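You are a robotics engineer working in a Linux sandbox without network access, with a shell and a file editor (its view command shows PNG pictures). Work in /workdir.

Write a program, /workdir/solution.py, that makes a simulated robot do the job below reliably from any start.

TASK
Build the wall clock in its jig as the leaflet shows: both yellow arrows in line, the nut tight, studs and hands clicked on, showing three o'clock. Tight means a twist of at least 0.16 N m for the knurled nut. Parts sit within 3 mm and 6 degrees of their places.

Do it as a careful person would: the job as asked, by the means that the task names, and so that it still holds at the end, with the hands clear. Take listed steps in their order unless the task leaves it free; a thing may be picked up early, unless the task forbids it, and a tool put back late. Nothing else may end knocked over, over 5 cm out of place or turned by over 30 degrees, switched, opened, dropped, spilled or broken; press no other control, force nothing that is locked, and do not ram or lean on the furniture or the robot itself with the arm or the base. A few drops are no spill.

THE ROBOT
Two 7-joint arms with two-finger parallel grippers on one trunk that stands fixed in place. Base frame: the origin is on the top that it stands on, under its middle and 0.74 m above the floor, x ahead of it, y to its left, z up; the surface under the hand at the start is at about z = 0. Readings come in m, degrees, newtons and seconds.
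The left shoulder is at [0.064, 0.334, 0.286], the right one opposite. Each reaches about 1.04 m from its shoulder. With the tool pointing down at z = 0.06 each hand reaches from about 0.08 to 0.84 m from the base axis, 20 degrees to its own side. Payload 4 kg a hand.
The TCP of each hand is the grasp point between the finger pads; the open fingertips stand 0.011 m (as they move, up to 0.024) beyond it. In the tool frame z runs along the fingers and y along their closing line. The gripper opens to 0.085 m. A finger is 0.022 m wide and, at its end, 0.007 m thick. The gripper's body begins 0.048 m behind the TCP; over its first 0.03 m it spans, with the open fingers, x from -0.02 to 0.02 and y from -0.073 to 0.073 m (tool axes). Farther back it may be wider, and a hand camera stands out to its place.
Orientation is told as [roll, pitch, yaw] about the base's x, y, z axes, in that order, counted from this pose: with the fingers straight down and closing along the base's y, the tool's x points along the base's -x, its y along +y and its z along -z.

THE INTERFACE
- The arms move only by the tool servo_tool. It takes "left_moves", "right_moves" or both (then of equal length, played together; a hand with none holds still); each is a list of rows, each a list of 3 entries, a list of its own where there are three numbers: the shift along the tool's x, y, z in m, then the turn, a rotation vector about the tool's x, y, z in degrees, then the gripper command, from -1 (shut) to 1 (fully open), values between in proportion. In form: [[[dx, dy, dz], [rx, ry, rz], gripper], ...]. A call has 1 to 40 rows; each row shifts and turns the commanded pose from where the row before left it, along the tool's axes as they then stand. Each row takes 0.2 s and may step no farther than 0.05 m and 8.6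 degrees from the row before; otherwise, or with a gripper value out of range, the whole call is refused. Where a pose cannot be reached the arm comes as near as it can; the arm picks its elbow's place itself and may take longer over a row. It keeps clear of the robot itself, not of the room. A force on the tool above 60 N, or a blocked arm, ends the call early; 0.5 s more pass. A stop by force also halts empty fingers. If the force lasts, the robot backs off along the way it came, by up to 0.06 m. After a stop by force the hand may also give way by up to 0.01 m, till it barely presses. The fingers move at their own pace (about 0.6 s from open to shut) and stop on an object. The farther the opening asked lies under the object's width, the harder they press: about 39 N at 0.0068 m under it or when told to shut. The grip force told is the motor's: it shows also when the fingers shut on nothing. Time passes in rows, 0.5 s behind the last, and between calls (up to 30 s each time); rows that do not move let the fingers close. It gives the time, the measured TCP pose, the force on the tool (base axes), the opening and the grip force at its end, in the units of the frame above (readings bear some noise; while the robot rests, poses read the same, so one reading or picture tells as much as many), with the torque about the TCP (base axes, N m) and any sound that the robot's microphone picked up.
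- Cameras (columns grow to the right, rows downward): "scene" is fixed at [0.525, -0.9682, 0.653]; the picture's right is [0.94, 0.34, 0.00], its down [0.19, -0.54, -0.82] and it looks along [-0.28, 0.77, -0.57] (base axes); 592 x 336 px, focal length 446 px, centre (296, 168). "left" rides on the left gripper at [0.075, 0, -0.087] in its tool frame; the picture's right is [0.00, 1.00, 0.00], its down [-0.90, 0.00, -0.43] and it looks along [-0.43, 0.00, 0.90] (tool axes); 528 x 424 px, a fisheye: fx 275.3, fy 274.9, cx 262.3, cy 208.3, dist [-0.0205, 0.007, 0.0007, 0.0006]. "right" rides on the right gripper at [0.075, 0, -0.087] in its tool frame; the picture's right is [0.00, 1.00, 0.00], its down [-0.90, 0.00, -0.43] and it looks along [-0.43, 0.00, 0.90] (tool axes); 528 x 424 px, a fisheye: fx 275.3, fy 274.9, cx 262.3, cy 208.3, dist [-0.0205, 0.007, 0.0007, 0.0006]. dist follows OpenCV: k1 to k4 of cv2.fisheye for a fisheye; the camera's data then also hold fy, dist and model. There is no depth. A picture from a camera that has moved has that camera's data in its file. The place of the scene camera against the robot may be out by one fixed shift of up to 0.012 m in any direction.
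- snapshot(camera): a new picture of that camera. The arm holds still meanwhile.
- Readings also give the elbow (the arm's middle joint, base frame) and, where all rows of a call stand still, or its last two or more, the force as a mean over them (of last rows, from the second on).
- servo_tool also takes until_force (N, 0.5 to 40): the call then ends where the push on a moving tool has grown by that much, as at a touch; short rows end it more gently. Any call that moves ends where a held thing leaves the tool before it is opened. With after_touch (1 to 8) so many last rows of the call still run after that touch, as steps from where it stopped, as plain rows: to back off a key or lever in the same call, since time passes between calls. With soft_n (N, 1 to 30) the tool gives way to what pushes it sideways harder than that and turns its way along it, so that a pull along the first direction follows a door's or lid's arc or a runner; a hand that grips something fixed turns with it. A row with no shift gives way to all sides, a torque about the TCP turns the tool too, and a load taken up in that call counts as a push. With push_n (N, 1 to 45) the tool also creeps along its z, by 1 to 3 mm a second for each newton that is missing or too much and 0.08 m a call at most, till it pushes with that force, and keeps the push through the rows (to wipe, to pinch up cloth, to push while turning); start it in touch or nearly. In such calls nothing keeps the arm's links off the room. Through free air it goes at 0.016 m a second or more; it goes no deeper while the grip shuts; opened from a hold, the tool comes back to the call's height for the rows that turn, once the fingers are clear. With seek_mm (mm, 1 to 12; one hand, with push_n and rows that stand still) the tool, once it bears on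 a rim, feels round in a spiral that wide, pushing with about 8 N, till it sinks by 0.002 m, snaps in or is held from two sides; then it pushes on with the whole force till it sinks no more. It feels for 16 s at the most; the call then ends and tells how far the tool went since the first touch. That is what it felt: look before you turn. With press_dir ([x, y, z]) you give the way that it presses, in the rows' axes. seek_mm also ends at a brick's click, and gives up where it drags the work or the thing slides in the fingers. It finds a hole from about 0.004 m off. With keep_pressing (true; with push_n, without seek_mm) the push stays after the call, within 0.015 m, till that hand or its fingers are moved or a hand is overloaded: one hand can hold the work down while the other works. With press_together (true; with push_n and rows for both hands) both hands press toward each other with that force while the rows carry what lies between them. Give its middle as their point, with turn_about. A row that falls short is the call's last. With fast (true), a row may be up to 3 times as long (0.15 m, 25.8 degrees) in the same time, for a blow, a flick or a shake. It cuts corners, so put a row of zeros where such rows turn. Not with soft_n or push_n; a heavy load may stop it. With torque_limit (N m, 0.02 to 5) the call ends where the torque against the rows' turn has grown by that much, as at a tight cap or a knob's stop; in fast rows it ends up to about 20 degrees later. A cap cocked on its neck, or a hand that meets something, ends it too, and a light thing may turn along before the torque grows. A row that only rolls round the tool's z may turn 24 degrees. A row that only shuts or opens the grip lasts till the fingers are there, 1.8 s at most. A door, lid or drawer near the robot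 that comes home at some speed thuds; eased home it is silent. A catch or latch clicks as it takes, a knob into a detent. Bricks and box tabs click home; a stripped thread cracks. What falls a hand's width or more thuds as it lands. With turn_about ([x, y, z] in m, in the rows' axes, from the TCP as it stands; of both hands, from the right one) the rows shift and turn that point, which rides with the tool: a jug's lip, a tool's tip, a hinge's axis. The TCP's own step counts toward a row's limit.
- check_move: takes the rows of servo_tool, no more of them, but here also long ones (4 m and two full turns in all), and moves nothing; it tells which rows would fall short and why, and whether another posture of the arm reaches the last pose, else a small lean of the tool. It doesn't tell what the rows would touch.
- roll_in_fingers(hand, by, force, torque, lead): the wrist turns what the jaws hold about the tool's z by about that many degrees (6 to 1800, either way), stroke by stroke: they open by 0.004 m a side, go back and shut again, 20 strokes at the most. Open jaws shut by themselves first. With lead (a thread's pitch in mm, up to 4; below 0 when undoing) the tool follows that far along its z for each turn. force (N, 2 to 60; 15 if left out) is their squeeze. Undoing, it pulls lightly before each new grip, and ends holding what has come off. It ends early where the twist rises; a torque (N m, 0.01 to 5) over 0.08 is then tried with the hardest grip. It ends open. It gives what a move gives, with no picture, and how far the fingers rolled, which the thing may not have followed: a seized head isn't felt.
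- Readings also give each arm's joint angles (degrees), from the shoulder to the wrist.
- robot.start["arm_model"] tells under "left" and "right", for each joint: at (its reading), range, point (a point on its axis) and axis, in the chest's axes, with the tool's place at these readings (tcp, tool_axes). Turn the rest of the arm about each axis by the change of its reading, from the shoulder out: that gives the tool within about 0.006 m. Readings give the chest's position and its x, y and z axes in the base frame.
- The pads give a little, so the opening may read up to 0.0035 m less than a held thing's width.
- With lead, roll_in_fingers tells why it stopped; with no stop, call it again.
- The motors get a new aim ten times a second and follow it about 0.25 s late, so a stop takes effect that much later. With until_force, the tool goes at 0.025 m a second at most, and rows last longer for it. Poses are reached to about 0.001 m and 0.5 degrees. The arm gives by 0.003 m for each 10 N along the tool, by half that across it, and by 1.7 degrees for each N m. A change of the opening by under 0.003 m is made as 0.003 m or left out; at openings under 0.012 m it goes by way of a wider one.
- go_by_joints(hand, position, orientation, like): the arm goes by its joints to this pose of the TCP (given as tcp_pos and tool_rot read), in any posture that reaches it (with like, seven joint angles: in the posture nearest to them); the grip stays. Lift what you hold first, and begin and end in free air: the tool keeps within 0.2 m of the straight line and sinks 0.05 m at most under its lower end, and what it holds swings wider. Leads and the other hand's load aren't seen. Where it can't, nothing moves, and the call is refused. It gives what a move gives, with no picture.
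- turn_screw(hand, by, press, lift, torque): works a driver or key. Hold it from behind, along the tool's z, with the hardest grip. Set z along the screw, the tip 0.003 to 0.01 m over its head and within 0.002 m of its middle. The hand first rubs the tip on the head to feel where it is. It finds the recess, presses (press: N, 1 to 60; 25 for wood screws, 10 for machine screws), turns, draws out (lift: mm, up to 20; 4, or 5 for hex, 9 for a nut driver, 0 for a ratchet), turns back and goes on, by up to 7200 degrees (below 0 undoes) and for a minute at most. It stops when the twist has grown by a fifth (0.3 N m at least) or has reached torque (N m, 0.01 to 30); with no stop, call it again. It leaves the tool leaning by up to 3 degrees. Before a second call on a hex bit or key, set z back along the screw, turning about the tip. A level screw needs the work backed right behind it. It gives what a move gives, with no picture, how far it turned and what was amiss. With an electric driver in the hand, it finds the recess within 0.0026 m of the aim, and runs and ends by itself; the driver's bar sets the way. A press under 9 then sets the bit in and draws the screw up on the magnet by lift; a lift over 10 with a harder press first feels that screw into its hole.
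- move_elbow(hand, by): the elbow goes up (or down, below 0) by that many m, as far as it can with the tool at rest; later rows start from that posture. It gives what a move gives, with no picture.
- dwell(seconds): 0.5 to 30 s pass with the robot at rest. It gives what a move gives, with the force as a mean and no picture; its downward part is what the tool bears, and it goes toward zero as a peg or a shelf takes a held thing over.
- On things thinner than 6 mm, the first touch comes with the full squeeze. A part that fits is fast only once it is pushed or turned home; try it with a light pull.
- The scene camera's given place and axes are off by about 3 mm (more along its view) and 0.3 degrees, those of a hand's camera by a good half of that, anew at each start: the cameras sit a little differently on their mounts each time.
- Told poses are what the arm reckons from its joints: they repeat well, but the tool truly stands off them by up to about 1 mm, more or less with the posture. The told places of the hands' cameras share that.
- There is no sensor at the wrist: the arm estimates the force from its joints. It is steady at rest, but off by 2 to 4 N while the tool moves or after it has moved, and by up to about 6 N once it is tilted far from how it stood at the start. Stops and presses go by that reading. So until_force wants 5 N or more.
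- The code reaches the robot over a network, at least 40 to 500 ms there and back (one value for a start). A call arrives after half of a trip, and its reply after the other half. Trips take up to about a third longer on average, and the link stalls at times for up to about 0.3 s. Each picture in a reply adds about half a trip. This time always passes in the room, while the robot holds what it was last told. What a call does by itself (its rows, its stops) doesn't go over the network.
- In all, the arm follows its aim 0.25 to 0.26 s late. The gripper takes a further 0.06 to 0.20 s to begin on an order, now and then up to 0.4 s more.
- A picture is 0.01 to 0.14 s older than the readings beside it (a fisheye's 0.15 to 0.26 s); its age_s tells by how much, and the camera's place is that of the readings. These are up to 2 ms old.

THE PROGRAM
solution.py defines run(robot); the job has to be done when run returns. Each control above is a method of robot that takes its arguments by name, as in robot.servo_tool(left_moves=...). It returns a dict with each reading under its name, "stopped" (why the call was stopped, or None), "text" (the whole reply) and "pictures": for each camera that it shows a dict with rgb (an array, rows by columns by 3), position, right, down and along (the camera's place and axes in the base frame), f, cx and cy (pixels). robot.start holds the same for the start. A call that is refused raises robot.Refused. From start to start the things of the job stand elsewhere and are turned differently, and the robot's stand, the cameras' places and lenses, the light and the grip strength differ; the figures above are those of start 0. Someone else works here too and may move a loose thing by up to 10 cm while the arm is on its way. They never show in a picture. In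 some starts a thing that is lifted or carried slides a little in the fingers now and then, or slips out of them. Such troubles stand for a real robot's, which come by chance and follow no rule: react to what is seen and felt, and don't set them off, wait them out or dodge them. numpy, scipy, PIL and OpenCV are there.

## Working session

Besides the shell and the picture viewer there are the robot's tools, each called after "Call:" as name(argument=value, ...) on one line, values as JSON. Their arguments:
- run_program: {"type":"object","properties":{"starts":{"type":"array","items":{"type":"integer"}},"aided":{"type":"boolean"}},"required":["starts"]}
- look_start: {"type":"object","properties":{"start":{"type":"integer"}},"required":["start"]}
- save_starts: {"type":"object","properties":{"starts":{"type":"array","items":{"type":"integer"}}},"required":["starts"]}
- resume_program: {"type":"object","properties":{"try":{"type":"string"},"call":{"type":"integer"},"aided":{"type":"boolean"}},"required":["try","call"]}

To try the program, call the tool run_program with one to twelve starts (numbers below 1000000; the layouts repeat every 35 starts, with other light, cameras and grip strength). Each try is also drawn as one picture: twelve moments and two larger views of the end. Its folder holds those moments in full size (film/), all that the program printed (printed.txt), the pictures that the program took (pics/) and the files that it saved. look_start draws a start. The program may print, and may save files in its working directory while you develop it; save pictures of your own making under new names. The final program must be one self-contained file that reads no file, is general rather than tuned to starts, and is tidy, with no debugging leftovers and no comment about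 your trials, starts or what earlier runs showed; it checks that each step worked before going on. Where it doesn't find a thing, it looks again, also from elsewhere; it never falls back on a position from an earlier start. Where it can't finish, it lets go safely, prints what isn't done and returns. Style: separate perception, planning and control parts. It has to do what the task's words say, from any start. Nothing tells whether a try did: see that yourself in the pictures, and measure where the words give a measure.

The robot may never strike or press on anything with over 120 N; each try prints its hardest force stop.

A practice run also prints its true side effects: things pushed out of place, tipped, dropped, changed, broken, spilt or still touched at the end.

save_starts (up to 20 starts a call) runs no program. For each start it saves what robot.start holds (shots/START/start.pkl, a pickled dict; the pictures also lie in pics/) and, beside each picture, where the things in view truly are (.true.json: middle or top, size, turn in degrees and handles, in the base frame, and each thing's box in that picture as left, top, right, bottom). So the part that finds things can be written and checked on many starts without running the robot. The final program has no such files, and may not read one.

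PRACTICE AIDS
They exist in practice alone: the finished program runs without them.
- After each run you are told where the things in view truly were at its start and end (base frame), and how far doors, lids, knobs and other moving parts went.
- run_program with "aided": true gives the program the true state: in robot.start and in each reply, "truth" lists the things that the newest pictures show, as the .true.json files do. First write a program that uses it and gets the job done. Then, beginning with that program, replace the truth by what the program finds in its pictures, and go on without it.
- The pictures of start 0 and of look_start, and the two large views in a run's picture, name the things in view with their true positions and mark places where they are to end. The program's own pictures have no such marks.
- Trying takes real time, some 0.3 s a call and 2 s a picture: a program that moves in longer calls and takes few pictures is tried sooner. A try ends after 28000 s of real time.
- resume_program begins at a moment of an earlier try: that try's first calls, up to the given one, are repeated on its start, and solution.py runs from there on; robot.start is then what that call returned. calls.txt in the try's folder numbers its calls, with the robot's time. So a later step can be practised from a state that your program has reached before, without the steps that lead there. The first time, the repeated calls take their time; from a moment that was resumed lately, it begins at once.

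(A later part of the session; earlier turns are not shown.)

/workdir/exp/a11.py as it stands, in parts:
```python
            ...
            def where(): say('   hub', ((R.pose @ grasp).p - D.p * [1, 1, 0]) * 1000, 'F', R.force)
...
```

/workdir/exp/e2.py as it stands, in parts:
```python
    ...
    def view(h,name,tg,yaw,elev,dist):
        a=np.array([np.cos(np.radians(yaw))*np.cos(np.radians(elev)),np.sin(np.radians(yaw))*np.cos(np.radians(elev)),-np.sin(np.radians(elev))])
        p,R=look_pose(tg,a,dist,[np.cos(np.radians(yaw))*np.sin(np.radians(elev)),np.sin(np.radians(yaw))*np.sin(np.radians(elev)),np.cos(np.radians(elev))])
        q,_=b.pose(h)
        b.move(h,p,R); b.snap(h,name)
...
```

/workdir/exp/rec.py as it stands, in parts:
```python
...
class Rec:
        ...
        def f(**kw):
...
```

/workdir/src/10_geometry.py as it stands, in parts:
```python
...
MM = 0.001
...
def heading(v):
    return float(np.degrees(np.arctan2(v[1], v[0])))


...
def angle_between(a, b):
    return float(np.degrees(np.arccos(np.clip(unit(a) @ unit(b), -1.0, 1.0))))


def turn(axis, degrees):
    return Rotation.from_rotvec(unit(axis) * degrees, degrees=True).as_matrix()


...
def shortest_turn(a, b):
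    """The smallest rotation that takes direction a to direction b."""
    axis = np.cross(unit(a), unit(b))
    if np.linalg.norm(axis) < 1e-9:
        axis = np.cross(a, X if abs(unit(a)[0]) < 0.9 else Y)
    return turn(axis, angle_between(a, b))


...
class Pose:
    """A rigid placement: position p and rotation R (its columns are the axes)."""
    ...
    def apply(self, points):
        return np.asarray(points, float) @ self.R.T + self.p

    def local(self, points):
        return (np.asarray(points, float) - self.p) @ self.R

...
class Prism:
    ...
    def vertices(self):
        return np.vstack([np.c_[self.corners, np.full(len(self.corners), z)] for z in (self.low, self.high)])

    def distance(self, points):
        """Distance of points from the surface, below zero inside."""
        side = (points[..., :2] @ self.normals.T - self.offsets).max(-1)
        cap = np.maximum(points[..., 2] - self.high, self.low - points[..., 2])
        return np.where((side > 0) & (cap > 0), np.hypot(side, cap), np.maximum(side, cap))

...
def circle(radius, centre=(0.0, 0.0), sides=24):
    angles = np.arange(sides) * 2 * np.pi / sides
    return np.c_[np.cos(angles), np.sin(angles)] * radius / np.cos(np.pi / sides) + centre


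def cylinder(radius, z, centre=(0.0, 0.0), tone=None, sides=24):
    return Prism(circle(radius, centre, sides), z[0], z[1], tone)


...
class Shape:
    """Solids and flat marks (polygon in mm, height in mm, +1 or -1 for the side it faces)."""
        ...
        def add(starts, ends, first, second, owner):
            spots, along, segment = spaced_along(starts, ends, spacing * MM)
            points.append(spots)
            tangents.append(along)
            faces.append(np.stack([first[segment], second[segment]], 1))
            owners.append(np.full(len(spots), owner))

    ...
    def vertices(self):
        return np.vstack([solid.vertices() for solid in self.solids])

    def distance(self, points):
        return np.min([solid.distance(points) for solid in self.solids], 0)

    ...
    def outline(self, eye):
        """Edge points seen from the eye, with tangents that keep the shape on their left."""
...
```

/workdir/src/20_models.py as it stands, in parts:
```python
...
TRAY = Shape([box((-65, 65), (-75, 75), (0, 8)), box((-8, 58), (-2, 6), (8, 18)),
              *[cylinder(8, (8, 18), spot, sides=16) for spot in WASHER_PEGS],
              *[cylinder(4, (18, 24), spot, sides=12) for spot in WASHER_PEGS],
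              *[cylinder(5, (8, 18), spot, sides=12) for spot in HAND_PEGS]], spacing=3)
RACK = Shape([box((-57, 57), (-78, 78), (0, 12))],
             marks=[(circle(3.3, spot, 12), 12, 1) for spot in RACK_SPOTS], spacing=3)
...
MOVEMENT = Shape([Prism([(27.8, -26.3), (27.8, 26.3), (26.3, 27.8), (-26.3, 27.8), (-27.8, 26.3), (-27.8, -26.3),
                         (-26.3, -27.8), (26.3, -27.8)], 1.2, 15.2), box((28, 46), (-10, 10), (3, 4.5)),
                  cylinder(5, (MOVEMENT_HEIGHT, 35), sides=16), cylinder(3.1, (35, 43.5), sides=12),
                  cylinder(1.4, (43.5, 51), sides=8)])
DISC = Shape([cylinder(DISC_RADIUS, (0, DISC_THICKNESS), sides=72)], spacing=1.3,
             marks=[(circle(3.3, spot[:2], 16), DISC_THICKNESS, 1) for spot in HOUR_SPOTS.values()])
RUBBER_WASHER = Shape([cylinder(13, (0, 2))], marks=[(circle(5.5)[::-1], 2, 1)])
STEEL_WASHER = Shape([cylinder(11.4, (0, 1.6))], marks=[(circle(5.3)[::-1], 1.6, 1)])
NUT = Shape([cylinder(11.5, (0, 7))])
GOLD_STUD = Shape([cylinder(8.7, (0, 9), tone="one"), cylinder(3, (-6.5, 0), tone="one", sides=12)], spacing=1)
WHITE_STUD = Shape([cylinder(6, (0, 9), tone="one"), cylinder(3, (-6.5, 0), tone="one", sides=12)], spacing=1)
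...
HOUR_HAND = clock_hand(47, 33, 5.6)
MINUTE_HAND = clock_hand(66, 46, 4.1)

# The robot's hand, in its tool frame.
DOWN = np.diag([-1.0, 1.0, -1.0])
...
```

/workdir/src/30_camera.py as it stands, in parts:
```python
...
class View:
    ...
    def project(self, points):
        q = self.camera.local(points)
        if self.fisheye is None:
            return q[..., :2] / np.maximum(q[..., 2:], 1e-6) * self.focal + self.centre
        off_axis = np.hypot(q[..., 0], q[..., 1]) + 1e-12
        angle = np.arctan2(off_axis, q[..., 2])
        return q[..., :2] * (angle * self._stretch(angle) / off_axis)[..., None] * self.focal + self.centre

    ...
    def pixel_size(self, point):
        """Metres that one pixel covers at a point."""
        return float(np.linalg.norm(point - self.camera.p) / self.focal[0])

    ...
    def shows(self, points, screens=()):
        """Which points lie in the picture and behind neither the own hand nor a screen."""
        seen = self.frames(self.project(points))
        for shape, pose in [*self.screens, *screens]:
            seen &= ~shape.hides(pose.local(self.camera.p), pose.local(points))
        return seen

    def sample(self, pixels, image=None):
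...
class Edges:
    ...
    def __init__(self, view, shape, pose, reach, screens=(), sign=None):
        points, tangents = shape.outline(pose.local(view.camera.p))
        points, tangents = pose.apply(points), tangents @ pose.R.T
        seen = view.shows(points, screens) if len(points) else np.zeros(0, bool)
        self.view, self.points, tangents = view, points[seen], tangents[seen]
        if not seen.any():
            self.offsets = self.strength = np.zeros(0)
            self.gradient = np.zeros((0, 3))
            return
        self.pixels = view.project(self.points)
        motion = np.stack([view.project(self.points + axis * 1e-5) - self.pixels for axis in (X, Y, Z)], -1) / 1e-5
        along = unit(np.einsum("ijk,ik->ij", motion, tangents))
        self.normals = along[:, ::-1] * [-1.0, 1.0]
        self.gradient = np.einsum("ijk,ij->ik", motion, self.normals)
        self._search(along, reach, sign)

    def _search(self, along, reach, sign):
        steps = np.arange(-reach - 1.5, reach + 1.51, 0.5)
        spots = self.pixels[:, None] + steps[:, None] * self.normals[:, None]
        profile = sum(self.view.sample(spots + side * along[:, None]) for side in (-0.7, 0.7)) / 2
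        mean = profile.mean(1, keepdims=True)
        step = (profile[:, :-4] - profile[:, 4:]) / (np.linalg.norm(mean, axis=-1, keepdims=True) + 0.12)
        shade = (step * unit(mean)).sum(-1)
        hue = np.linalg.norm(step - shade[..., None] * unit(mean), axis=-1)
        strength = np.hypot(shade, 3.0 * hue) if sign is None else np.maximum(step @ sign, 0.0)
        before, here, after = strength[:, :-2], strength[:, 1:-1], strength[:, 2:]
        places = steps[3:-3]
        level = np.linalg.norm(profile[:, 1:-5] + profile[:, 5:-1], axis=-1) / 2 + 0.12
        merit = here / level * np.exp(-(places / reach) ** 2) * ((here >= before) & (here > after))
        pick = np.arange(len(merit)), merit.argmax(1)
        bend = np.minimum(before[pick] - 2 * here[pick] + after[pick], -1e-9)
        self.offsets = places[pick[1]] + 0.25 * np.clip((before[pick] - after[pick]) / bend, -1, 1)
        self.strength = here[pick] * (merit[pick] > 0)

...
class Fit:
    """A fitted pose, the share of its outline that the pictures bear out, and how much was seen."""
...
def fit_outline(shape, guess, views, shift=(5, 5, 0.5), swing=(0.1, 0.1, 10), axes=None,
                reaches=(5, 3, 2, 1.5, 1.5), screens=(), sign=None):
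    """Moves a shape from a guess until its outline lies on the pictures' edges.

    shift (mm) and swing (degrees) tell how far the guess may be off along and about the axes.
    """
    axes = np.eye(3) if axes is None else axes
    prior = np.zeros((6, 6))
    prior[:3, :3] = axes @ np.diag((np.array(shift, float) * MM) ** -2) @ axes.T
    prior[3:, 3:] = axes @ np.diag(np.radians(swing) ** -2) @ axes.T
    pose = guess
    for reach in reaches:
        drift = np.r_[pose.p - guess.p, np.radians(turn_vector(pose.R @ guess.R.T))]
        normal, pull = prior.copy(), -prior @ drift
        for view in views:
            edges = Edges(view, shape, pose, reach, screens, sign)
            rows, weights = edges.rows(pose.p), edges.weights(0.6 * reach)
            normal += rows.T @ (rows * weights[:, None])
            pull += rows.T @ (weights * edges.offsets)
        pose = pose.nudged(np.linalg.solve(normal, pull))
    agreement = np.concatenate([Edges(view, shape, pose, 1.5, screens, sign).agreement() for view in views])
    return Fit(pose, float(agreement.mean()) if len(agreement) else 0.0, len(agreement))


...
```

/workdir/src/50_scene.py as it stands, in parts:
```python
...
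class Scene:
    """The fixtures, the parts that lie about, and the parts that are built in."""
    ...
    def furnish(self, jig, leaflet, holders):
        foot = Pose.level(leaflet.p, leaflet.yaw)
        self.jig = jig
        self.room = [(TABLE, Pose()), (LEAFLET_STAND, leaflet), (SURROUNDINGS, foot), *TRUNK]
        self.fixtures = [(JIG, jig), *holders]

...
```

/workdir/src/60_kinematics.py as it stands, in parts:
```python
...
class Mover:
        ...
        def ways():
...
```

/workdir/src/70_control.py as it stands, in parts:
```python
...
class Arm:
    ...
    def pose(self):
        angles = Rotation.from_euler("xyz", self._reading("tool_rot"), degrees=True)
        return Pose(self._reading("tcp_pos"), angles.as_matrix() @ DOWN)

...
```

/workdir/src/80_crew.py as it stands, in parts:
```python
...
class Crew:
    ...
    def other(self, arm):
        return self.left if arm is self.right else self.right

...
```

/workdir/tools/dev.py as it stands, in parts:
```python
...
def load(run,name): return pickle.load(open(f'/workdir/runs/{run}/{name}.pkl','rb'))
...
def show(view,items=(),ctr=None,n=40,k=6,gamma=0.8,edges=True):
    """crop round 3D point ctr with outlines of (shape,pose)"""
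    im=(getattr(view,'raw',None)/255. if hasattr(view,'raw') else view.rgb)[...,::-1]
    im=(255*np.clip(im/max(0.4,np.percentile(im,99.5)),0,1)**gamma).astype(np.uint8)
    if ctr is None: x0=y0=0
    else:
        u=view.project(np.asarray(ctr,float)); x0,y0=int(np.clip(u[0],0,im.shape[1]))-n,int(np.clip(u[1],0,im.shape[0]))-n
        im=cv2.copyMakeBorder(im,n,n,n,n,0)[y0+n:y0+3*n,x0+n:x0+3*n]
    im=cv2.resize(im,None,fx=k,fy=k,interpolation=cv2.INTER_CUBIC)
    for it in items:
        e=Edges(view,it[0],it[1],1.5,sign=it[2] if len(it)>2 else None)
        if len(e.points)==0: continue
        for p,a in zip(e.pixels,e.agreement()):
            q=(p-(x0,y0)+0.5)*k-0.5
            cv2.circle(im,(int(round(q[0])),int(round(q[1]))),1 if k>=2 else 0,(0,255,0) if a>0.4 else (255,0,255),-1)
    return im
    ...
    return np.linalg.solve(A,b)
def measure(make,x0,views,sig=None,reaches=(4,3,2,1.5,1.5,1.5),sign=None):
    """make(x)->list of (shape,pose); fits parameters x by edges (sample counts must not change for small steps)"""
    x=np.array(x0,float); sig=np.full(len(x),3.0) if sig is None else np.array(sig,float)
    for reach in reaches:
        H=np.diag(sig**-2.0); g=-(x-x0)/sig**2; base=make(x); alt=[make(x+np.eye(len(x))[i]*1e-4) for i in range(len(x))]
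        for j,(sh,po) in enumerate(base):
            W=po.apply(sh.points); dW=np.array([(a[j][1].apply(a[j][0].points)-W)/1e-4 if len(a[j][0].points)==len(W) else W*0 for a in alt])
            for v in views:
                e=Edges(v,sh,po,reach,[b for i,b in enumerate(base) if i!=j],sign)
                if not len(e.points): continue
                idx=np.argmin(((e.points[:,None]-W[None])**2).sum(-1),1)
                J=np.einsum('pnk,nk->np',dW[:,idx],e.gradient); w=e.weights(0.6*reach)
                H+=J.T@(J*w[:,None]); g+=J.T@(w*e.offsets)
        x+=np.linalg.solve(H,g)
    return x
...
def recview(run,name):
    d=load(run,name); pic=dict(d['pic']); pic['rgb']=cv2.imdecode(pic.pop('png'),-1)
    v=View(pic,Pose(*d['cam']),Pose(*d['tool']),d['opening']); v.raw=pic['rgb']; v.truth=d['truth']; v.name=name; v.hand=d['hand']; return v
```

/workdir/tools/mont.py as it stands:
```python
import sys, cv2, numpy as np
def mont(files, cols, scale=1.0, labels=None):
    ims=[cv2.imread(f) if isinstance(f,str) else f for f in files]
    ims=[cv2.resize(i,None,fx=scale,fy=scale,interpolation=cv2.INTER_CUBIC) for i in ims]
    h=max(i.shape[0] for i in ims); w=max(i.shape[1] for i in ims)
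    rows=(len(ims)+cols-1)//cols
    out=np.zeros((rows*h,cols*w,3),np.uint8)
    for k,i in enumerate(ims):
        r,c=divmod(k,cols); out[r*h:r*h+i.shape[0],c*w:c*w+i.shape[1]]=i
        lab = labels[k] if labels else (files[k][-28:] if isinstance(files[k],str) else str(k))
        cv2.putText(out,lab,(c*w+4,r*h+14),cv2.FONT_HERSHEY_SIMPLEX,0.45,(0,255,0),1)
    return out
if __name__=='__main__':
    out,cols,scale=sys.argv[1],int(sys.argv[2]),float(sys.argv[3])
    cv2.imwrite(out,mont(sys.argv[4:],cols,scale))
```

View /workdir/v/a.png

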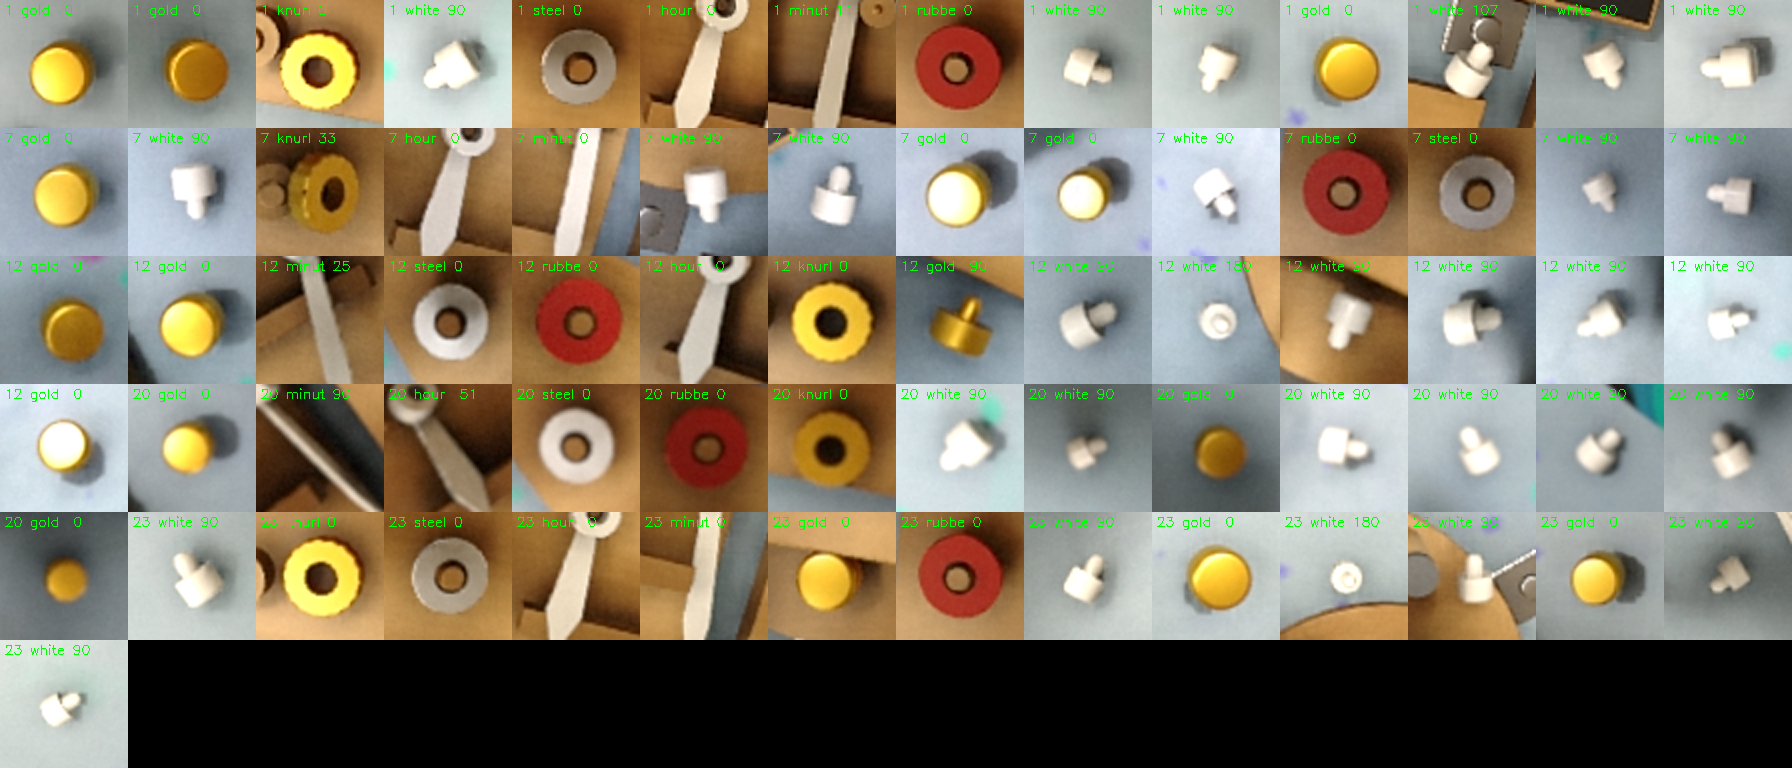

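```bash
cd /workdir; python3 - <<'E'
p='/workdir/src/20_models.py'; s=open(p).read()
s=s.replace('''# The robot's hand, in its tool frame.''','''
class Kind:
    """A sort of part. Its tint tells how much a colour (log of r, g, b) is its own; None if that varies."""

    def __init__(self, name, shape, count, tint, spins=False, two_sided=False):
        self.name, self.shape, self.count, self.tint = name, shape, count, tint
        self.spins, self.two_sided = spins, two_sided
        self.middle = (shape.low + shape.high) / 2
        self.radius = float(np.linalg.norm(shape.vertices() - self.middle, axis=1).max())


def whiteness(colour):
    return colour.min(-1)


def yellowness(colour):
    return colour[..., 1] - colour[..., 2]


def redness(colour):
    return colour[..., 0] - colour[..., 1]


MOVEMENT_KIND = Kind("movement", MOVEMENT, 1, None)
DISC_KIND = Kind("disc", DISC, 1, None)
RUBBER_KIND = Kind("rubber washer", RUBBER_WASHER, 1, redness, spins=True, two_sided=True)
STEEL_KIND = Kind("steel washer", STEEL_WASHER, 1, None, spins=True, two_sided=True)
NUT_KIND = Kind("knurled nut", NUT, 1, yellowness, spins=True, two_sided=True)
GOLD_KIND = Kind("gold stud", GOLD_STUD, 4, yellowness, spins=True)
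WHITE_KIND = Kind("white stud", WHITE_STUD, 8, whiteness, spins=True)
HOUR_KIND = Kind("hour hand", HOUR_HAND, 1, whiteness)
MINUTE_KIND = Kind("minute hand", MINUTE_HAND, 1, whiteness)
KINDS = [DISC_KIND, MOVEMENT_KIND, MINUTE_KIND, HOUR_KIND, RUBBER_KIND, NUT_KIND, STEEL_KIND, GOLD_KIND, WHITE_KIND]

# The robot's hand, in its tool frame.''')
s=s.replace("NUT = Shape([cylinder(11.5, (0, 7))])","NUT = Shape([cylinder(11.5, (0, 7))], marks=[(circle(4.8)[::-1], 7, 1)])")
open(p,'w').write(s)
E
cat > src/40_finding.py <<'E'


# ======================================================================================
# Perception: finding things
# ======================================================================================

def edge_field(colour, tint, blur):
    """Edges as complex numbers of size 0 to 1: pointing up a tint, or with doubled angle for any step."""
    colour = cv2.GaussianBlur(colour, (0, 0), 0.6)
    rise_y, rise_x = np.gradient(colour if tint is None else tint(colour), axis=(0, 1))
    field = rise_x + 1j * rise_y
    if tint is None:
        field = (field ** 2).sum(-1)
        field /= np.abs(field) + 0.06 ** 2
    else:
        field /= np.hypot(np.abs(field), 0.05)
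    return cv2.GaussianBlur(np.dstack([field.real, field.imag]).astype(np.float32), (0, 0), blur)


def edge_template(inward, tint):
    """What the edge field holds on an outline with these inward normals."""
    angles = np.arctan2(inward[:, 1], inward[:, 0]) * (2 if tint is None else 1)
    return np.c_[np.cos(angles), np.sin(angles)]


class Plan:
    """A picture redrawn as if seen from straight above a level plane."""

    def __init__(self, view, height, screens=()):
        self.view, drop = view, view.camera.p[2] - height
        self.cell = float(np.clip(drop / view.focal[0], 1 * MM, 2 * MM))
        ticks = np.arange(-1.0, 1.0, self.cell / drop) * drop
        self.points = np.stack(np.meshgrid(view.camera.p[0] + ticks, view.camera.p[1] + ticks, [height]), -1)[:, :, 0]
        coarse = self.points[::4, ::4]
        shown = view.shows(coarse.reshape(-1, 3), screens).reshape(coarse.shape[:2]).astype(np.uint8)
        shown = cv2.resize(shown, self.points.shape[1::-1], interpolation=cv2.INTER_NEAREST)
        self.shown = cv2.erode(shown, np.ones((5, 5), np.uint8))
        self.colour = np.log(view.sample(view.project(self.points)) + 0.05)

    def matches(self, shape, rotations, tint=None, count=1):
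        """The best places for a shape's outline from above, turned in any of the given ways."""
        field = edge_field(self.colour, tint, 0.8) * self.shown[..., None]
        middle = (shape.low + shape.high) / 2
        half = int(np.linalg.norm(shape.high - middle) / self.cell) + 2
        best, which = np.full(self.shown.shape, -1.0), np.zeros(self.shown.shape, int)
        for number, rotation in enumerate(rotations):
            points, tangents = shape.outline(rotation.T @ Z * 50.0)
            points, tangents = (points - middle) @ rotation.T, tangents @ rotation.T
            keep = (np.abs(tangents[:, 2]) < 0.9) & (points[:, 2] > points[:, 2].max() - 0.022)
            cells = np.round(points[keep] / self.cell).astype(int) + half
            kernel = np.zeros((2 * half + 1, 2 * half + 1, 2), np.float32)
            np.add.at(kernel, (cells[:, 1], cells[:, 0]), edge_template(np.cross(Z, tangents[keep]), tint) / keep.sum())
            score = sum(cv2.filter2D(field[..., i], -1, kernel[..., i], borderType=cv2.BORDER_CONSTANT) for i in (0, 1))
            which[score > best] = number
            best = np.maximum(best, score)
        peaks = np.argwhere((best == cv2.dilate(best, np.ones((9, 9), np.uint8))) & (best > 0.1))
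        peaks = sorted(map(tuple, peaks), key=lambda cell: -best[cell])[:count]
        return [Fit(Pose(self.points[cell] - rotations[which[cell]] @ middle, rotations[which[cell]]),
                    float(best[cell]), 0) for cell in peaks]


def yaws(step, rotation=np.eye(3)):
    return [turn(Z, yaw) @ rotation for yaw in np.arange(0.0, 360.0, step)]


def usual_rests(kind):
    """The ways in which a part most often lies."""
    if kind.two_sided or kind is DISC_KIND:
        return [np.eye(3)]
    if kind.spins:
        return [np.eye(3), *yaws(30, turn(Y, 90))]
    return yaws(6) + ([] if kind is MOVEMENT_KIND else yaws(6, turn(X, 90)))
E
cat > /tmp/t1.py <<'E'
exec(open('/workdir/tools/dev.py').read())
RUNS=['021_start%d'%s for s in (1,7,9,12,15,18,20,21,23)]
NAME={'movement':'clock movement','disc':'poured disc','gold stud':'gold hour stud','white stud':'white hour stud'}
def scene_of(r):
    d=load(r,'index'); J=Pose(*[e for e in d['index'] if e['kind']=='cal'][0]['jig']); sc=Scene()
    sc.furnish(J, Pose(J.apply([0.183, 0.033, 0]), J.R @ turn(Y, 30)), [(TRAY, J @ Pose([-0.0609, -0.1974, 0])), (RACK, J @ Pose([0.0758, -0.1872, 0]))])
    return d,sc
if __name__=='__main__':
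  out={k.name:([],[]) for k in KINDS}; T=0
  for r in RUNS:
    d,sc=scene_of(r)
    for e in d['index']:
        if e['kind']!='survey': continue
        v=recview(r,e['views'][0]); t=time.time()
        disc=[x for x in d['known'] if x['name']=='poured disc'][0]
        P=Plan(v,0.012,sc.room[1:]+[(DISC,Pose(np.array(disc['centre'])-Z*.007))])
        for k in KINDS[1:]:
            truth=np.array([x['centre'] for x in d['known'] if x['name']==NAME.get(k.name,k.name)])
            ms=P.matches(k.shape,usual_rests(k),k.tint,k.count+4)
            onplan=v.camera.p+(truth-v.camera.p)*((0.012-v.camera.p[2])/(truth[:,2]-v.camera.p[2]))[:,None]
            vis=v.shows(truth,sc.room[1:]+sc.fixtures[:1])&np.array([angle_between(v.camera.p-x,Z)<38 for x in truth])
            hit=set()
            for m in ms:
                c=m.pose.apply(k.middle); dd=np.linalg.norm(onplan-c,axis=1)
                if dd.min()<max(0.008,k.radius*.4):
                    if vis[dd.argmin()] and dd.argmin() not in hit: out[k.name][0].append(m.score)
                    hit.add(dd.argmin())
                else: out[k.name][1].append((m.score,r,v.name,c))
            for i in np.flatnonzero(vis):
                if i not in hit: out[k.name][0].append(0)
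        T+=time.time()-t
  print('time',T)
  for k,(a,b) in out.items():
    if a: print(k,'true',np.sort(a)[:8].round(2),'med %.2f'%np.median(a),len(a),'false',np.sort([x[0] for x in b])[::-1][[0,2,5,10,20,40]].round(2))
  pickle.dump(out,open('/tmp/t1.pkl','wb'))
E
python3 /tmp/t1.py
```

```text
time 325.5171501636505
movement true [0.   0.   0.   0.   0.   0.   0.54 0.59] med 0.00 11 false [0.76 0.75 0.75 0.75 0.74 0.72]
minute hand true [0.46 0.5  0.53 0.59 0.72 0.73 0.76 0.8 ] med 0.83 19 false [0.82 0.77 0.72 0.67 0.64 0.62]
hour hand true [0.54 0.59 0.6  0.68 0.78 0.82 0.84 0.84] med 0.86 23 false [0.88 0.87 0.86 0.85 0.82 0.75]
rubber washer true [0.9  0.9  0.9  0.9  0.92 0.92 0.93 0.93] med 0.94 18 false [0.48 0.46 0.44 0.42 0.39 0.37]
knurled nut true [0.   0.44 0.47 0.48 0.51 0.51 0.52 0.61] med 0.78 24 false [0.74 0.72 0.68 0.57 0.53 0.46]
steel washer true [0.79 0.82 0.83 0.85 0.85 0.86 0.87 0.87] med 0.88 20 false [0.86 0.85 0.83 0.81 0.76 0.72]
gold stud true [0.   0.   0.65 0.65 0.66 0.68 0.78 0.79] med 0.94 53 false [0.96 0.96 0.93 0.87 0.85 0.75]
white stud true [0.   0.   0.   0.   0.   0.   0.66 0.67] med 0.77 101 false [0.92 0.92 0.91 0.9  0.87 0.83]
```

```bash
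cd /workdir; python3 - <<'E'
p='/workdir/src/40_finding.py'; s=open(p).read()
s=s.replace('''    def __init__(self, view, height, screens=()):
        self.view, drop = view, view.camera.p[2] - height
        self.cell = float(np.clip(drop / view.focal[0], 1 * MM, 2 * MM))
        ticks = np.arange(-1.0, 1.0, self.cell / drop) * drop
        self.points = np.stack(np.meshgrid(view.camera.p[0] + ticks, view.camera.p[1] + ticks, [height]), -1)[:, :, 0]
''','''    def __init__(self, view, centre, span, screens=()):
        self.view = view
        self.cell = float(np.clip(view.pixel_size(centre) * 1.1, 1 * MM, 2 * MM))
        ticks = np.arange(-span, span, self.cell)
        self.points = np.stack(np.meshgrid(centre[0] + ticks, centre[1] + ticks, centre[2:]), -1)[:, :, 0]
''')
s=s.replace('''    def matches(self, shape, rotations, tint=None, count=1):
        """The best places for a shape's outline from above, turned in any of the given ways."""
        field = edge_field(self.colour, tint, 0.8) * self.shown[..., None]
        middle = (shape.low + shape.high) / 2
        half = int(np.linalg.norm(shape.high - middle) / self.cell) + 2
''','''    def matches(self, shape, middle, rotations, tint=None, count=1):
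        """The best places for a shape's outline from above, with the shape's given point on the plane."""
        field = edge_field(self.colour, tint, 0.8) * self.shown[..., None]
        half = int(np.linalg.norm(shape.vertices() - middle, axis=1).max() / self.cell) + 2
''')
s=s.replace("(points[:, 2] > points[:, 2].max() - 0.022)","(np.abs(points[:, 2]) < 0.012)")
s=s.replace('''            cells = np.round(points[keep] / self.cell).astype(int) + half
            kernel = np.zeros((2 * half + 1, 2 * half + 1, 2), np.float32)
            np.add.at(kernel, (cells[:, 1], cells[:, 0]), edge_template(np.cross(Z, tangents[keep]), tint) / keep.sum())
            score = sum(cv2.filter2D(field[..., i], -1, kernel[..., i], borderType=cv2.BORDER_CONSTANT) for i in (0, 1))
''','''            score = correlate(field, points[keep, :2] / self.cell, edge_template(np.cross(Z, tangents[keep]), tint))
''')
s=s.replace("        half = int(np.linalg.norm(shape.vertices() - middle, axis=1).max() / self.cell) + 2\n","")
s=s.replace('''class Plan:''','''def correlate(field, offsets, template):
    """For each cell of an edge field: how well it bears out an outline that lies at these offsets from it."""
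    cells = np.round(offsets).astype(int)
    low, high = np.minimum(cells.min(0), 0), np.maximum(cells.max(0), 0)
    kernel = np.zeros((*(high - low + 1)[::-1], 2), np.float32)
    np.add.at(kernel, tuple((cells - low).T[::-1]), template / len(cells))
    padded = cv2.copyMakeBorder(field, -low[1], high[1], -low[0], high[0], cv2.BORDER_CONSTANT)
    return cv2.matchTemplate(padded, kernel, cv2.TM_CCORR)


class Plan:''')
s+='''

def all_rests(kind, seen):
    """The ways in which a part may lie whose outline from above looks as with the given rotation."""
    if kind.spins:
        tilts = np.arange(0, 91 if kind.two_sided else 181, 15)
        return [rotation for tilt in tilts
                for rotation in yaws(360.0 / max(1, round(20 * np.sin(np.radians(tilt)))), turn(Y, tilt))]
    if kind is MOVEMENT_KIND:
        return [turn(Z, yaw) @ seen for yaw in (-4, 0, 4, 86, 90, 94, 176, 180, 184, 266, 270, 274)]
    return [turn(Z, heading(seen[:, 0]) + back + yaw) @ turn(Y, pitch) @ turn(X, roll)
            for back in (0, 180) for yaw in (-8, -4, 0, 4, 8) for pitch in (-40, -25, -12, 0, 12, 25, 40)
            for roll in (0, 45, -45, 90, -90, 180)]


class Stereo:
    """Pictures of one place from close by, in which parts are recognised and measured."""

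    def __init__(self, views, screens):
        self.views, self.screens = views, screens
        self.field = functools.lru_cache(maxsize=None)(
            lambda view, tint, blur: edge_field(np.log(view.rgb + 0.05), tint, blur))

    @staticmethod
    def _outline(view, kind, pose):
        points, tangents = kind.shape.outline(pose.local(view.camera.p))
        pixels = view.project(pose.apply(points))
        along = view.project(pose.apply(points + tangents * 1e-5)) - pixels
        return pose.apply(points), pixels, edge_template(along[:, ::-1] * [1.0, -1.0], kind.tint)

    def score(self, kind, pose):
        """How well the pictures bear out a part at a pose (up to 1); what is hidden counts as half."""
        shares = []
        for view in self.views:
            points, pixels, template = self._outline(view, kind, pose)
            agreement = (view.sample(pixels, self.field(view, kind.tint, 0.6)) * template).sum(1)
            shares.append(np.where(view.shows(points, self.screens), agreement, 0.5).mean() if len(points) else 0.0)
        return float(np.mean(shares))

    def candidates(self, kind, spot, rotations, count):
        """Rough poses for a part whose middle lies near the first camera's line of sight to a spot."""
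        sight = shortest_turn(Z, self.views[0].camera.p - spot)
        across = np.arange(-1.0, 1.01, 0.125) * max(0.008, 0.3 * kind.radius)
        places = spot + np.stack(np.meshgrid(across, across, np.arange(-16, 17, 2) * MM), -1).reshape(-1, 3) @ sight.T
        scores = np.zeros((len(rotations), len(places)), np.float32)
        for view in self.views:
            centre, shifts = view.project(spot), view.project(places)
            half = int(np.abs(shifts - centre).max() + 1.2 * kind.radius / view.pixel_size(spot)) + 3
            ticks = np.arange(-half, half + 1)
            window = view.sample(np.stack(np.meshgrid(ticks, ticks), -1) + centre, self.field(view, kind.tint, 1.1))
            cells = tuple(np.round(shifts - centre + half).astype(int).T[::-1])
            for row, rotation in zip(scores, rotations):
                _, pixels, template = self._outline(view, kind, Pose(spot - rotation @ kind.middle, rotation))
                row += correlate(window, pixels - centre, template)[cells]
        poses = []
        for number in np.argsort(-scores.max(1)):
            pose = Pose(places[scores[number].argmax()] - rotations[number] @ kind.middle, rotations[number])
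            if all(kind.turn_between(pose, other) > 25 for other in poses):
                poses.append(pose)
            if len(poses) == count:
                break
        return poses

    def refine(self, kind, pose):
        return fit_outline(kind.shape, pose, self.views, (2, 2, 3), (12, 12, 12), reaches=(3, 2.5, 2, 1.5, 1.5),
                           screens=self.screens, tint=kind.tint).pose
'''
open(p,'w').write(s)
p='/workdir/src/20_models.py'; s=open(p).read()
s=s.replace('''        self.middle = (shape.low + shape.high) / 2
        self.radius = float(np.linalg.norm(shape.vertices() - self.middle, axis=1).max())
''','''        bulk = np.vstack([solid.vertices() for solid in shape.solids[:2]])
        self.middle = (bulk.min(0) + bulk.max(0)) / 2
        self.radius = float(np.linalg.norm(shape.vertices() - self.middle, axis=1).max())

    def turn_between(self, pose, other):
        """The angle between two poses, as far as it shows on such a part."""
        angle = angle_between(pose.axis, other.axis) if self.spins else pose.gap(other)[1]
        return min(angle, 180.0 - angle) if self.two_sided else angle
''')
open(p,'w').write(s)
p='/workdir/src/30_camera.py'; s=open(p).read()
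s=s.replace("sign=None","tint=None").replace("reach, sign)","reach, tint)").replace("screens, sign)","screens, tint)")
s=s.replace("        strength = np.hypot(shade, 3.0 * hue) if sign is None else np.maximum(step @ sign, 0.0)\n",
"""        strength = np.hypot(shade, 3.0 * hue)
        if tint is not None:
            tinge = tint(np.log(profile + 0.05))
            strength *= np.clip((tinge[:, :-4] - tinge[:, 4:]) / (0.3 * strength + 1e-6), 0.0, 1.0)
""")
open(p,'w').write(s)
E
sed -i 's/,sign=it\[2\] if len(it)>2 else None/,tint=it[2] if len(it)>2 else None/; s/,sign=None):/,tint=None):/; s/if i!=j\],sign)/if i!=j],tint)/' tools/dev.py
cat > /tmp/t2.py <<'E'
exec(open('/tmp/t1.py').read().split("if __name__")[0])
KN={NAME.get(k.name,k.name):k for k in KINDS}
def gap(sc,k,pose):
    pts=pose.apply(k.shape.points)
    return min([pts[:,2].min()]+[s.distance(p.local(pts)).min() for s,p in sc.fixtures])
if __name__=='__main__':
  ims=[];lab=[]
  for r in [RUNS[int(i)] for i in sys.argv[1:]]:
    d,sc=scene_of(r)
    for e in d['index']:
        if e['kind']!='close' or e['thing']['name']=='poured disc': continue
        th=e['thing']; k=KN[th['name']]; vs=[recview(r,n) for n in e['views']]; t=time.time(); c=np.array(th['centre'])
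        spot=c*[1,1,0]+Z*(0.008 if k is MOVEMENT_KIND else c[2])
        m=Plan(vs[0],spot,0.06).matches(k.shape,k.middle,usual_rests(k),k.tint,3)
        m=min(m,key=lambda f:np.linalg.norm(f.pose.apply(k.middle)-spot)>0.012)
        S=Stereo(vs,[]); res=[]
        for p in S.candidates(k,m.pose.apply(k.middle),all_rests(k,m.pose.R),5):
            p=S.refine(k,p); res.append((S.score(k,p),gap(sc,k,p)*1000,p))
        res.sort(key=lambda x:-x[0]+0.15*(abs(x[1])>2.5)); p=res[0][2]
        err=(p.apply((k.shape.low+k.shape.high)/2)-c)*1000
        print(r[9:],k.name[:6],'tilt',th['tilt'],'plan %.2f'%m.score,'err',err.round(1),' '.join('%.2f/g%.1f/t%d'%(a,b,q.tilt) for a,b,q in res[:3]),'%.1fs'%(time.time()-t))
E
python3 /tmp/t2.py 1 3 6
```

```text
7 gold s tilt 0 plan 0.95 err [ 0.6  0.7 -0.5] 0.97/g-0.5/t4 0.96/g5.4/t173 0.94/g3.7/t153 0.6s
7 white  tilt 90 plan 0.76 err [-0.3  0.7  0.5] 0.77/g0.1/t93 0.72/g1.6/t172 0.67/g-0.9/t155 0.6s
7 knurle tilt 33 plan 0.83 err [-0.4  0.5  0.5] 0.91/g0.2/t33 0.90/g0.4/t36 0.87/g-1.0/t19 0.4s
7 hour h tilt 0 plan 0.89 err [0.3 0.1 0.4] 0.96/g0.8/t0 0.95/g-0.7/t12 0.94/g-0.5/t16 2.7s
7 minute tilt 0 plan 0.87 err [0.2 0.7 1. ] 0.95/g1.5/t1 0.93/g0.8/t14 0.93/g0.5/t18 4.4s
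7 white  tilt 90 plan 0.85 err [0.3 0.2 0.6] 0.76/g0.8/t94 0.72/g0.2/t165 0.71/g-2.5/t20 0.5s
7 white  tilt 90 plan 0.80 err [ 0.3 -0.7  0.3] 0.72/g0.2/t76 0.56/g1.6/t150 0.55/g-0.5/t169 0.5s
7 gold s tilt 0 plan 0.55 err [-0.1  0.5  0.3] 0.94/g0.3/t4 0.94/g0.1/t9 0.92/g1.1/t27 0.5s
7 gold s tilt 0 plan 0.52 err [-0.8  0.5  0.4] 0.94/g0.4/t5 0.93/g0.5/t5 0.93/g6.9/t178 0.5s
7 moveme tilt 0 plan 0.78 err [ 0.4  0.4 -0.4] 0.76/g0.6/t0 0.67/g0.9/t0 0.67/g0.8/t0 0.4s
7 white  tilt 90 plan 0.65 err [0.1 0.4 1. ] 0.69/g1.0/t85 0.64/g0.9/t92 0.54/g0.3/t165 0.5s
7 rubber tilt 0 plan 0.93 err [-0.6  0.6 -1.1] 0.91/g-0.6/t15 0.89/g-0.4/t15 0.88/g0.7/t7 0.4s
7 steel  tilt 0 plan 0.81 err [0.3 0.8 0.4] 0.92/g0.3/t6 0.92/g0.3/t7 0.88/g-0.3/t19 0.3s
7 white  tilt 90 plan 0.78 err [ 0.4  0.3 -0.4] 0.76/g-0.7/t92 0.70/g-0.2/t167 0.70/g-1.1/t159 0.4s
7 white  tilt 90 plan 0.74 err [2.1 1.4 3.2] 0.73/g1.0/t10 0.72/g2.1/t165 0.71/g-0.4/t32 0.5s
12 gold s tilt 0 plan 0.94 err [ 1.2 -0.1  0.7] 0.96/g0.7/t5 0.93/g1.8/t30 0.97/g6.8/t175 0.5s
12 gold s tilt 0 plan 0.94 err [ 0.2 -0.3 -1.5] 0.97/g-1.5/t4 0.94/g-0.4/t21 0.94/g2.3/t151 0.5s
12 minute tilt 25 plan 0.79 err [ 0.3 -0.2  1.7] 0.95/g1.9/t25 0.94/g1.4/t29 0.93/g1.2/t29 3.8s
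12 steel  tilt 0 plan 0.81 err [ 0.3 -0.5 -0.9] 0.93/g0.4/t4 0.93/g0.5/t3 0.93/g0.1/t5 0.4s
12 rubber tilt 0 plan 0.95 err [ 0.5  0.5 -0.5] 0.93/g0.7/t4 0.93/g0.6/t3 0.90/g-2.2/t20 0.4s
12 hour h tilt 0 plan 0.87 err [-0.3 -0.   2. ] 0.96/g2.4/t0 0.94/g0.8/t8 0.94/g1.0/t17 2.8s
12 knurle tilt 0 plan 0.91 err [-1.   0.6  2. ] 0.84/g-1.0/t18 0.82/g-0.0/t10 0.78/g-1.2/t15 0.3s
12 gold s tilt 90 plan 0.78 err [ 0.5  0.7 -0.4] 0.88/g-0.2/t85 0.77/g0.1/t58 0.73/g0.4/t156 0.5s
12 white  tilt 90 plan 0.73 err [-0.2 -0.3  1.4] 0.74/g1.3/t70 0.63/g1.8/t162 0.61/g-1.7/t154 0.5s
12 white  tilt 180 plan 0.83 err [-0.3  0.4  1.1] 0.84/g-0.1/t162 0.81/g-0.1/t164 0.87/g-4.5/t14 0.5s
12 white  tilt 90 plan 0.81 err [-1.2  0.3  1.5] 0.69/g-1.5/t138 0.68/g0.0/t94 0.62/g-2.6/t42 0.6s
12 white  tilt 90 plan 0.67 err [0.6 0.5 2.6] 0.64/g1.2/t101 0.56/g2.4/t55 0.59/g-2.7/t18 0.6s
12 white  tilt 90 plan 0.66 err [ 0.  -0.6  0.4] 0.55/g0.3/t87 0.54/g-0.1/t86 0.57/g8.0/t162 0.5s
12 white  tilt 90 plan 0.69 err [-2.8 -1.1  5.1] 0.73/g2.2/t166 0.70/g0.9/t92 0.72/g-7.2/t14 0.4s
12 moveme tilt 0 plan 0.75 err [0.2 0.5 0. ] 0.76/g0.8/t0 0.65/g-0.5/t1 0.65/g1.1/t0 0.4s
12 gold s tilt 0 plan 0.61 err [-0.2  0.9  1.8] 0.92/g1.8/t5 0.92/g8.6/t177 0.90/g6.4/t164 0.5s
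20 gold s tilt 0 plan 0.94 err [-1.8 -0.4 -0.4] 0.94/g-0.7/t19 0.92/g-0.2/t34 0.95/g3.6/t159 0.5s
20 minute tilt 90 plan 0.79 err [-0.1  0.6  0.5] 0.93/g-1.1/t78 0.92/g2.0/t98 0.64/g0.4/t80 3.4s
20 hour h tilt 51 plan 0.80 err [-0.6  0.2  1.4] 0.95/g0.8/t45 0.87/g2.0/t16 0.82/g-0.7/t177 2.5s
20 steel  tilt 0 plan 0.91 err [-0.5  1.2  1. ] 0.94/g-2.0/t4 0.94/g-2.1/t5 0.93/g-2.0/t7 0.3s
20 rubber tilt 0 plan 0.95 err [-0.7  0.6  0. ] 0.93/g-1.3/t7 0.93/g-1.4/t6 0.91/g-2.0/t27 0.3s
20 knurle tilt 0 plan 0.95 err [-1.1 -0.   0. ] 0.91/g-0.8/t6 0.91/g-2.2/t15 0.91/g-2.7/t13 0.3s
20 white  tilt 90 plan 0.75 err [ 0.1  0.7 -0. ] 0.65/g-0.1/t88 0.63/g0.1/t84 0.62/g-2.3/t154 0.5s
20 white  tilt 90 plan 0.79 err [-3.1 -1.2  2.6] 0.76/g-0.4/t165 0.73/g0.4/t74 0.69/g-0.1/t91 0.4s
20 gold s tilt 0 plan 0.97 err [ 0.1 -0.4 -0.8] 0.96/g-0.9/t6 0.96/g-0.9/t22 0.96/g4.7/t172 0.5s
20 white  tilt 90 plan 0.75 err [-1.5 -0.4 -0. ] 0.73/g-0.2/t78 0.70/g1.3/t97 0.69/g-0.2/t14 0.5s
20 moveme tilt 0 plan 0.76 err [-0.1 -0.2 -0.4] 0.73/g-0.2/t1 0.63/g0.5/t0 0.61/g0.0/t1 0.3s
20 white  tilt 90 plan 0.71 err [-1.  -0.1  1.9] 0.75/g1.8/t82 0.74/g1.9/t78 0.66/g1.9/t163 0.4s
20 white  tilt 90 plan 0.76 err [-0.6 -0.5  0.8] 0.74/g0.7/t88 0.72/g1.1/t72 0.67/g1.6/t139 0.4s
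20 white  tilt 90 plan 0.74 err [-0.9 -0.8  0.6] 0.70/g0.4/t78 0.62/g0.4/t164 0.61/g-0.9/t107 0.5s
20 gold s tilt 0 plan 0.97 err [-0.7  0.5  3.4] 0.96/g1.9/t166 0.96/g1.5/t162 0.92/g1.8/t153 0.4s
```

```bash
cd /workdir; cat > /tmp/t3.py <<'E'
exec(open('/tmp/t2.py').read().split("if __name__")[0])
def lying(c,yaw,k):
    R=turn(Z,yaw)@turn(Y,90); return Pose(c-R@k.middle,R)
ims=[];data=[]
for r in RUNS:
    d,sc=scene_of(r)
    for e in d['index']:
        if e['kind']!='close' or 'stud' not in e['thing']['name'] or e['thing']['tilt']!=90: continue
        th=e['thing']; k=KN[th['name']]; vs=[recview(r,n) for n in e['views']]; c=np.array(th['centre'])
        if vs[0].pixel_size(c)>0.00065: continue
        f=max((fit_outline(k.shape,lying(c,y,k),vs,(2,2,.5),(.1,.1,15),tint=k.tint) for y in range(0,360,30)),key=lambda f:f.score)
        data.append((k,vs,f.pose))
        if len(ims)<20 or k is GOLD_KIND: ims+=[show(v,[(k.shape,f.pose,k.tint)],c,n=19,k=6) for v in vs]
cv2.imwrite('v/a.png',mont(ims[:24],8))
E
python3 /tmp/t3.py
```

```text
Traceback (most recent call last):
  File "/tmp/t3.py", line 1, in <module>
    exec(open('/tmp/t2.py').read().split("if __name__")[0])
    ~~~~^^^^^^^^^^^^^^^^^^^^^^^^^^^^^^^^^^^^^^^^^^^^^^^^^^^
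  File "<string>", line 1
    exec(open('/tmp/t1.py').read().split("
                                         ^
SyntaxError: unterminated string literal (detected at line 1)
```

View /workdir/v/a.png

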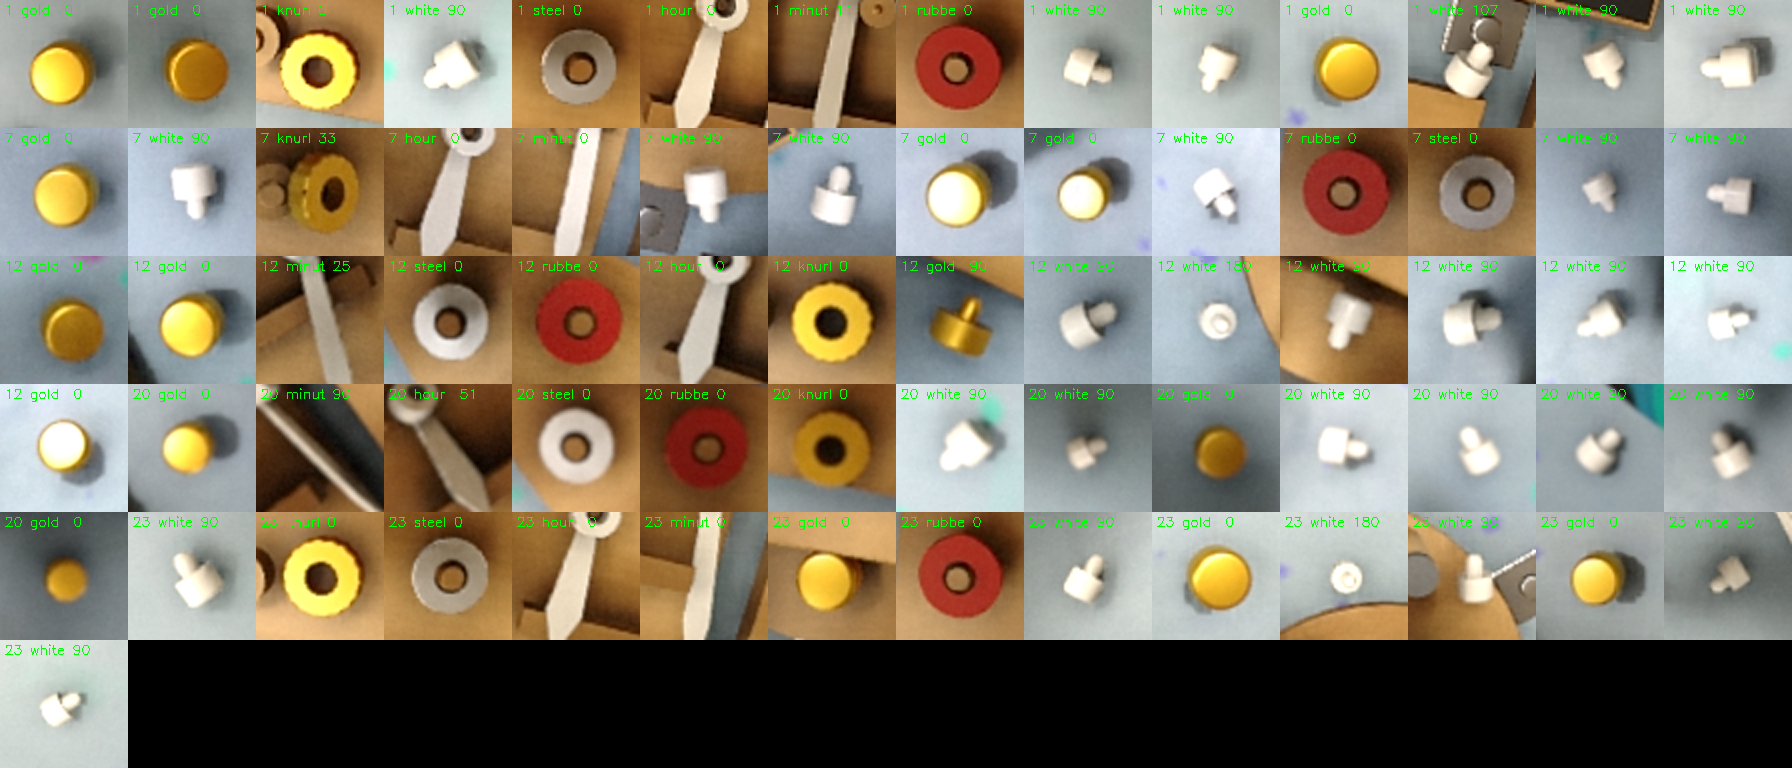

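```bash
cd /workdir; cat > tools/data.py <<'E'
exec(open('/workdir/tools/dev.py').read())
RUNS=['021_start%d'%s for s in (1,7,9,12,15,18,20,21,23)]
NAME={'movement':'clock movement','disc':'poured disc','gold stud':'gold hour stud','white stud':'white hour stud'}
KN={NAME.get(k.name,k.name):k for k in KINDS}
def scene_of(r):
    d=load(r,'index'); J=Pose(*[e for e in d['index'] if e['kind']=='cal'][0]['jig']); sc=Scene()
    sc.furnish(J, Pose(J.apply([0.183, 0.033, 0]), J.R @ turn(Y, 30)), [(TRAY, J @ Pose([-0.0609, -0.1974, 0])), (RACK, J @ Pose([0.0758, -0.1872, 0]))])
    return d,sc
E
sed -i "1s#.*#exec(open('/workdir/tools/data.py').read())#" /tmp/t2.py /tmp/t3.py; rm v/a.png; python3 /tmp/t3.py
```

```text
(no output)
```

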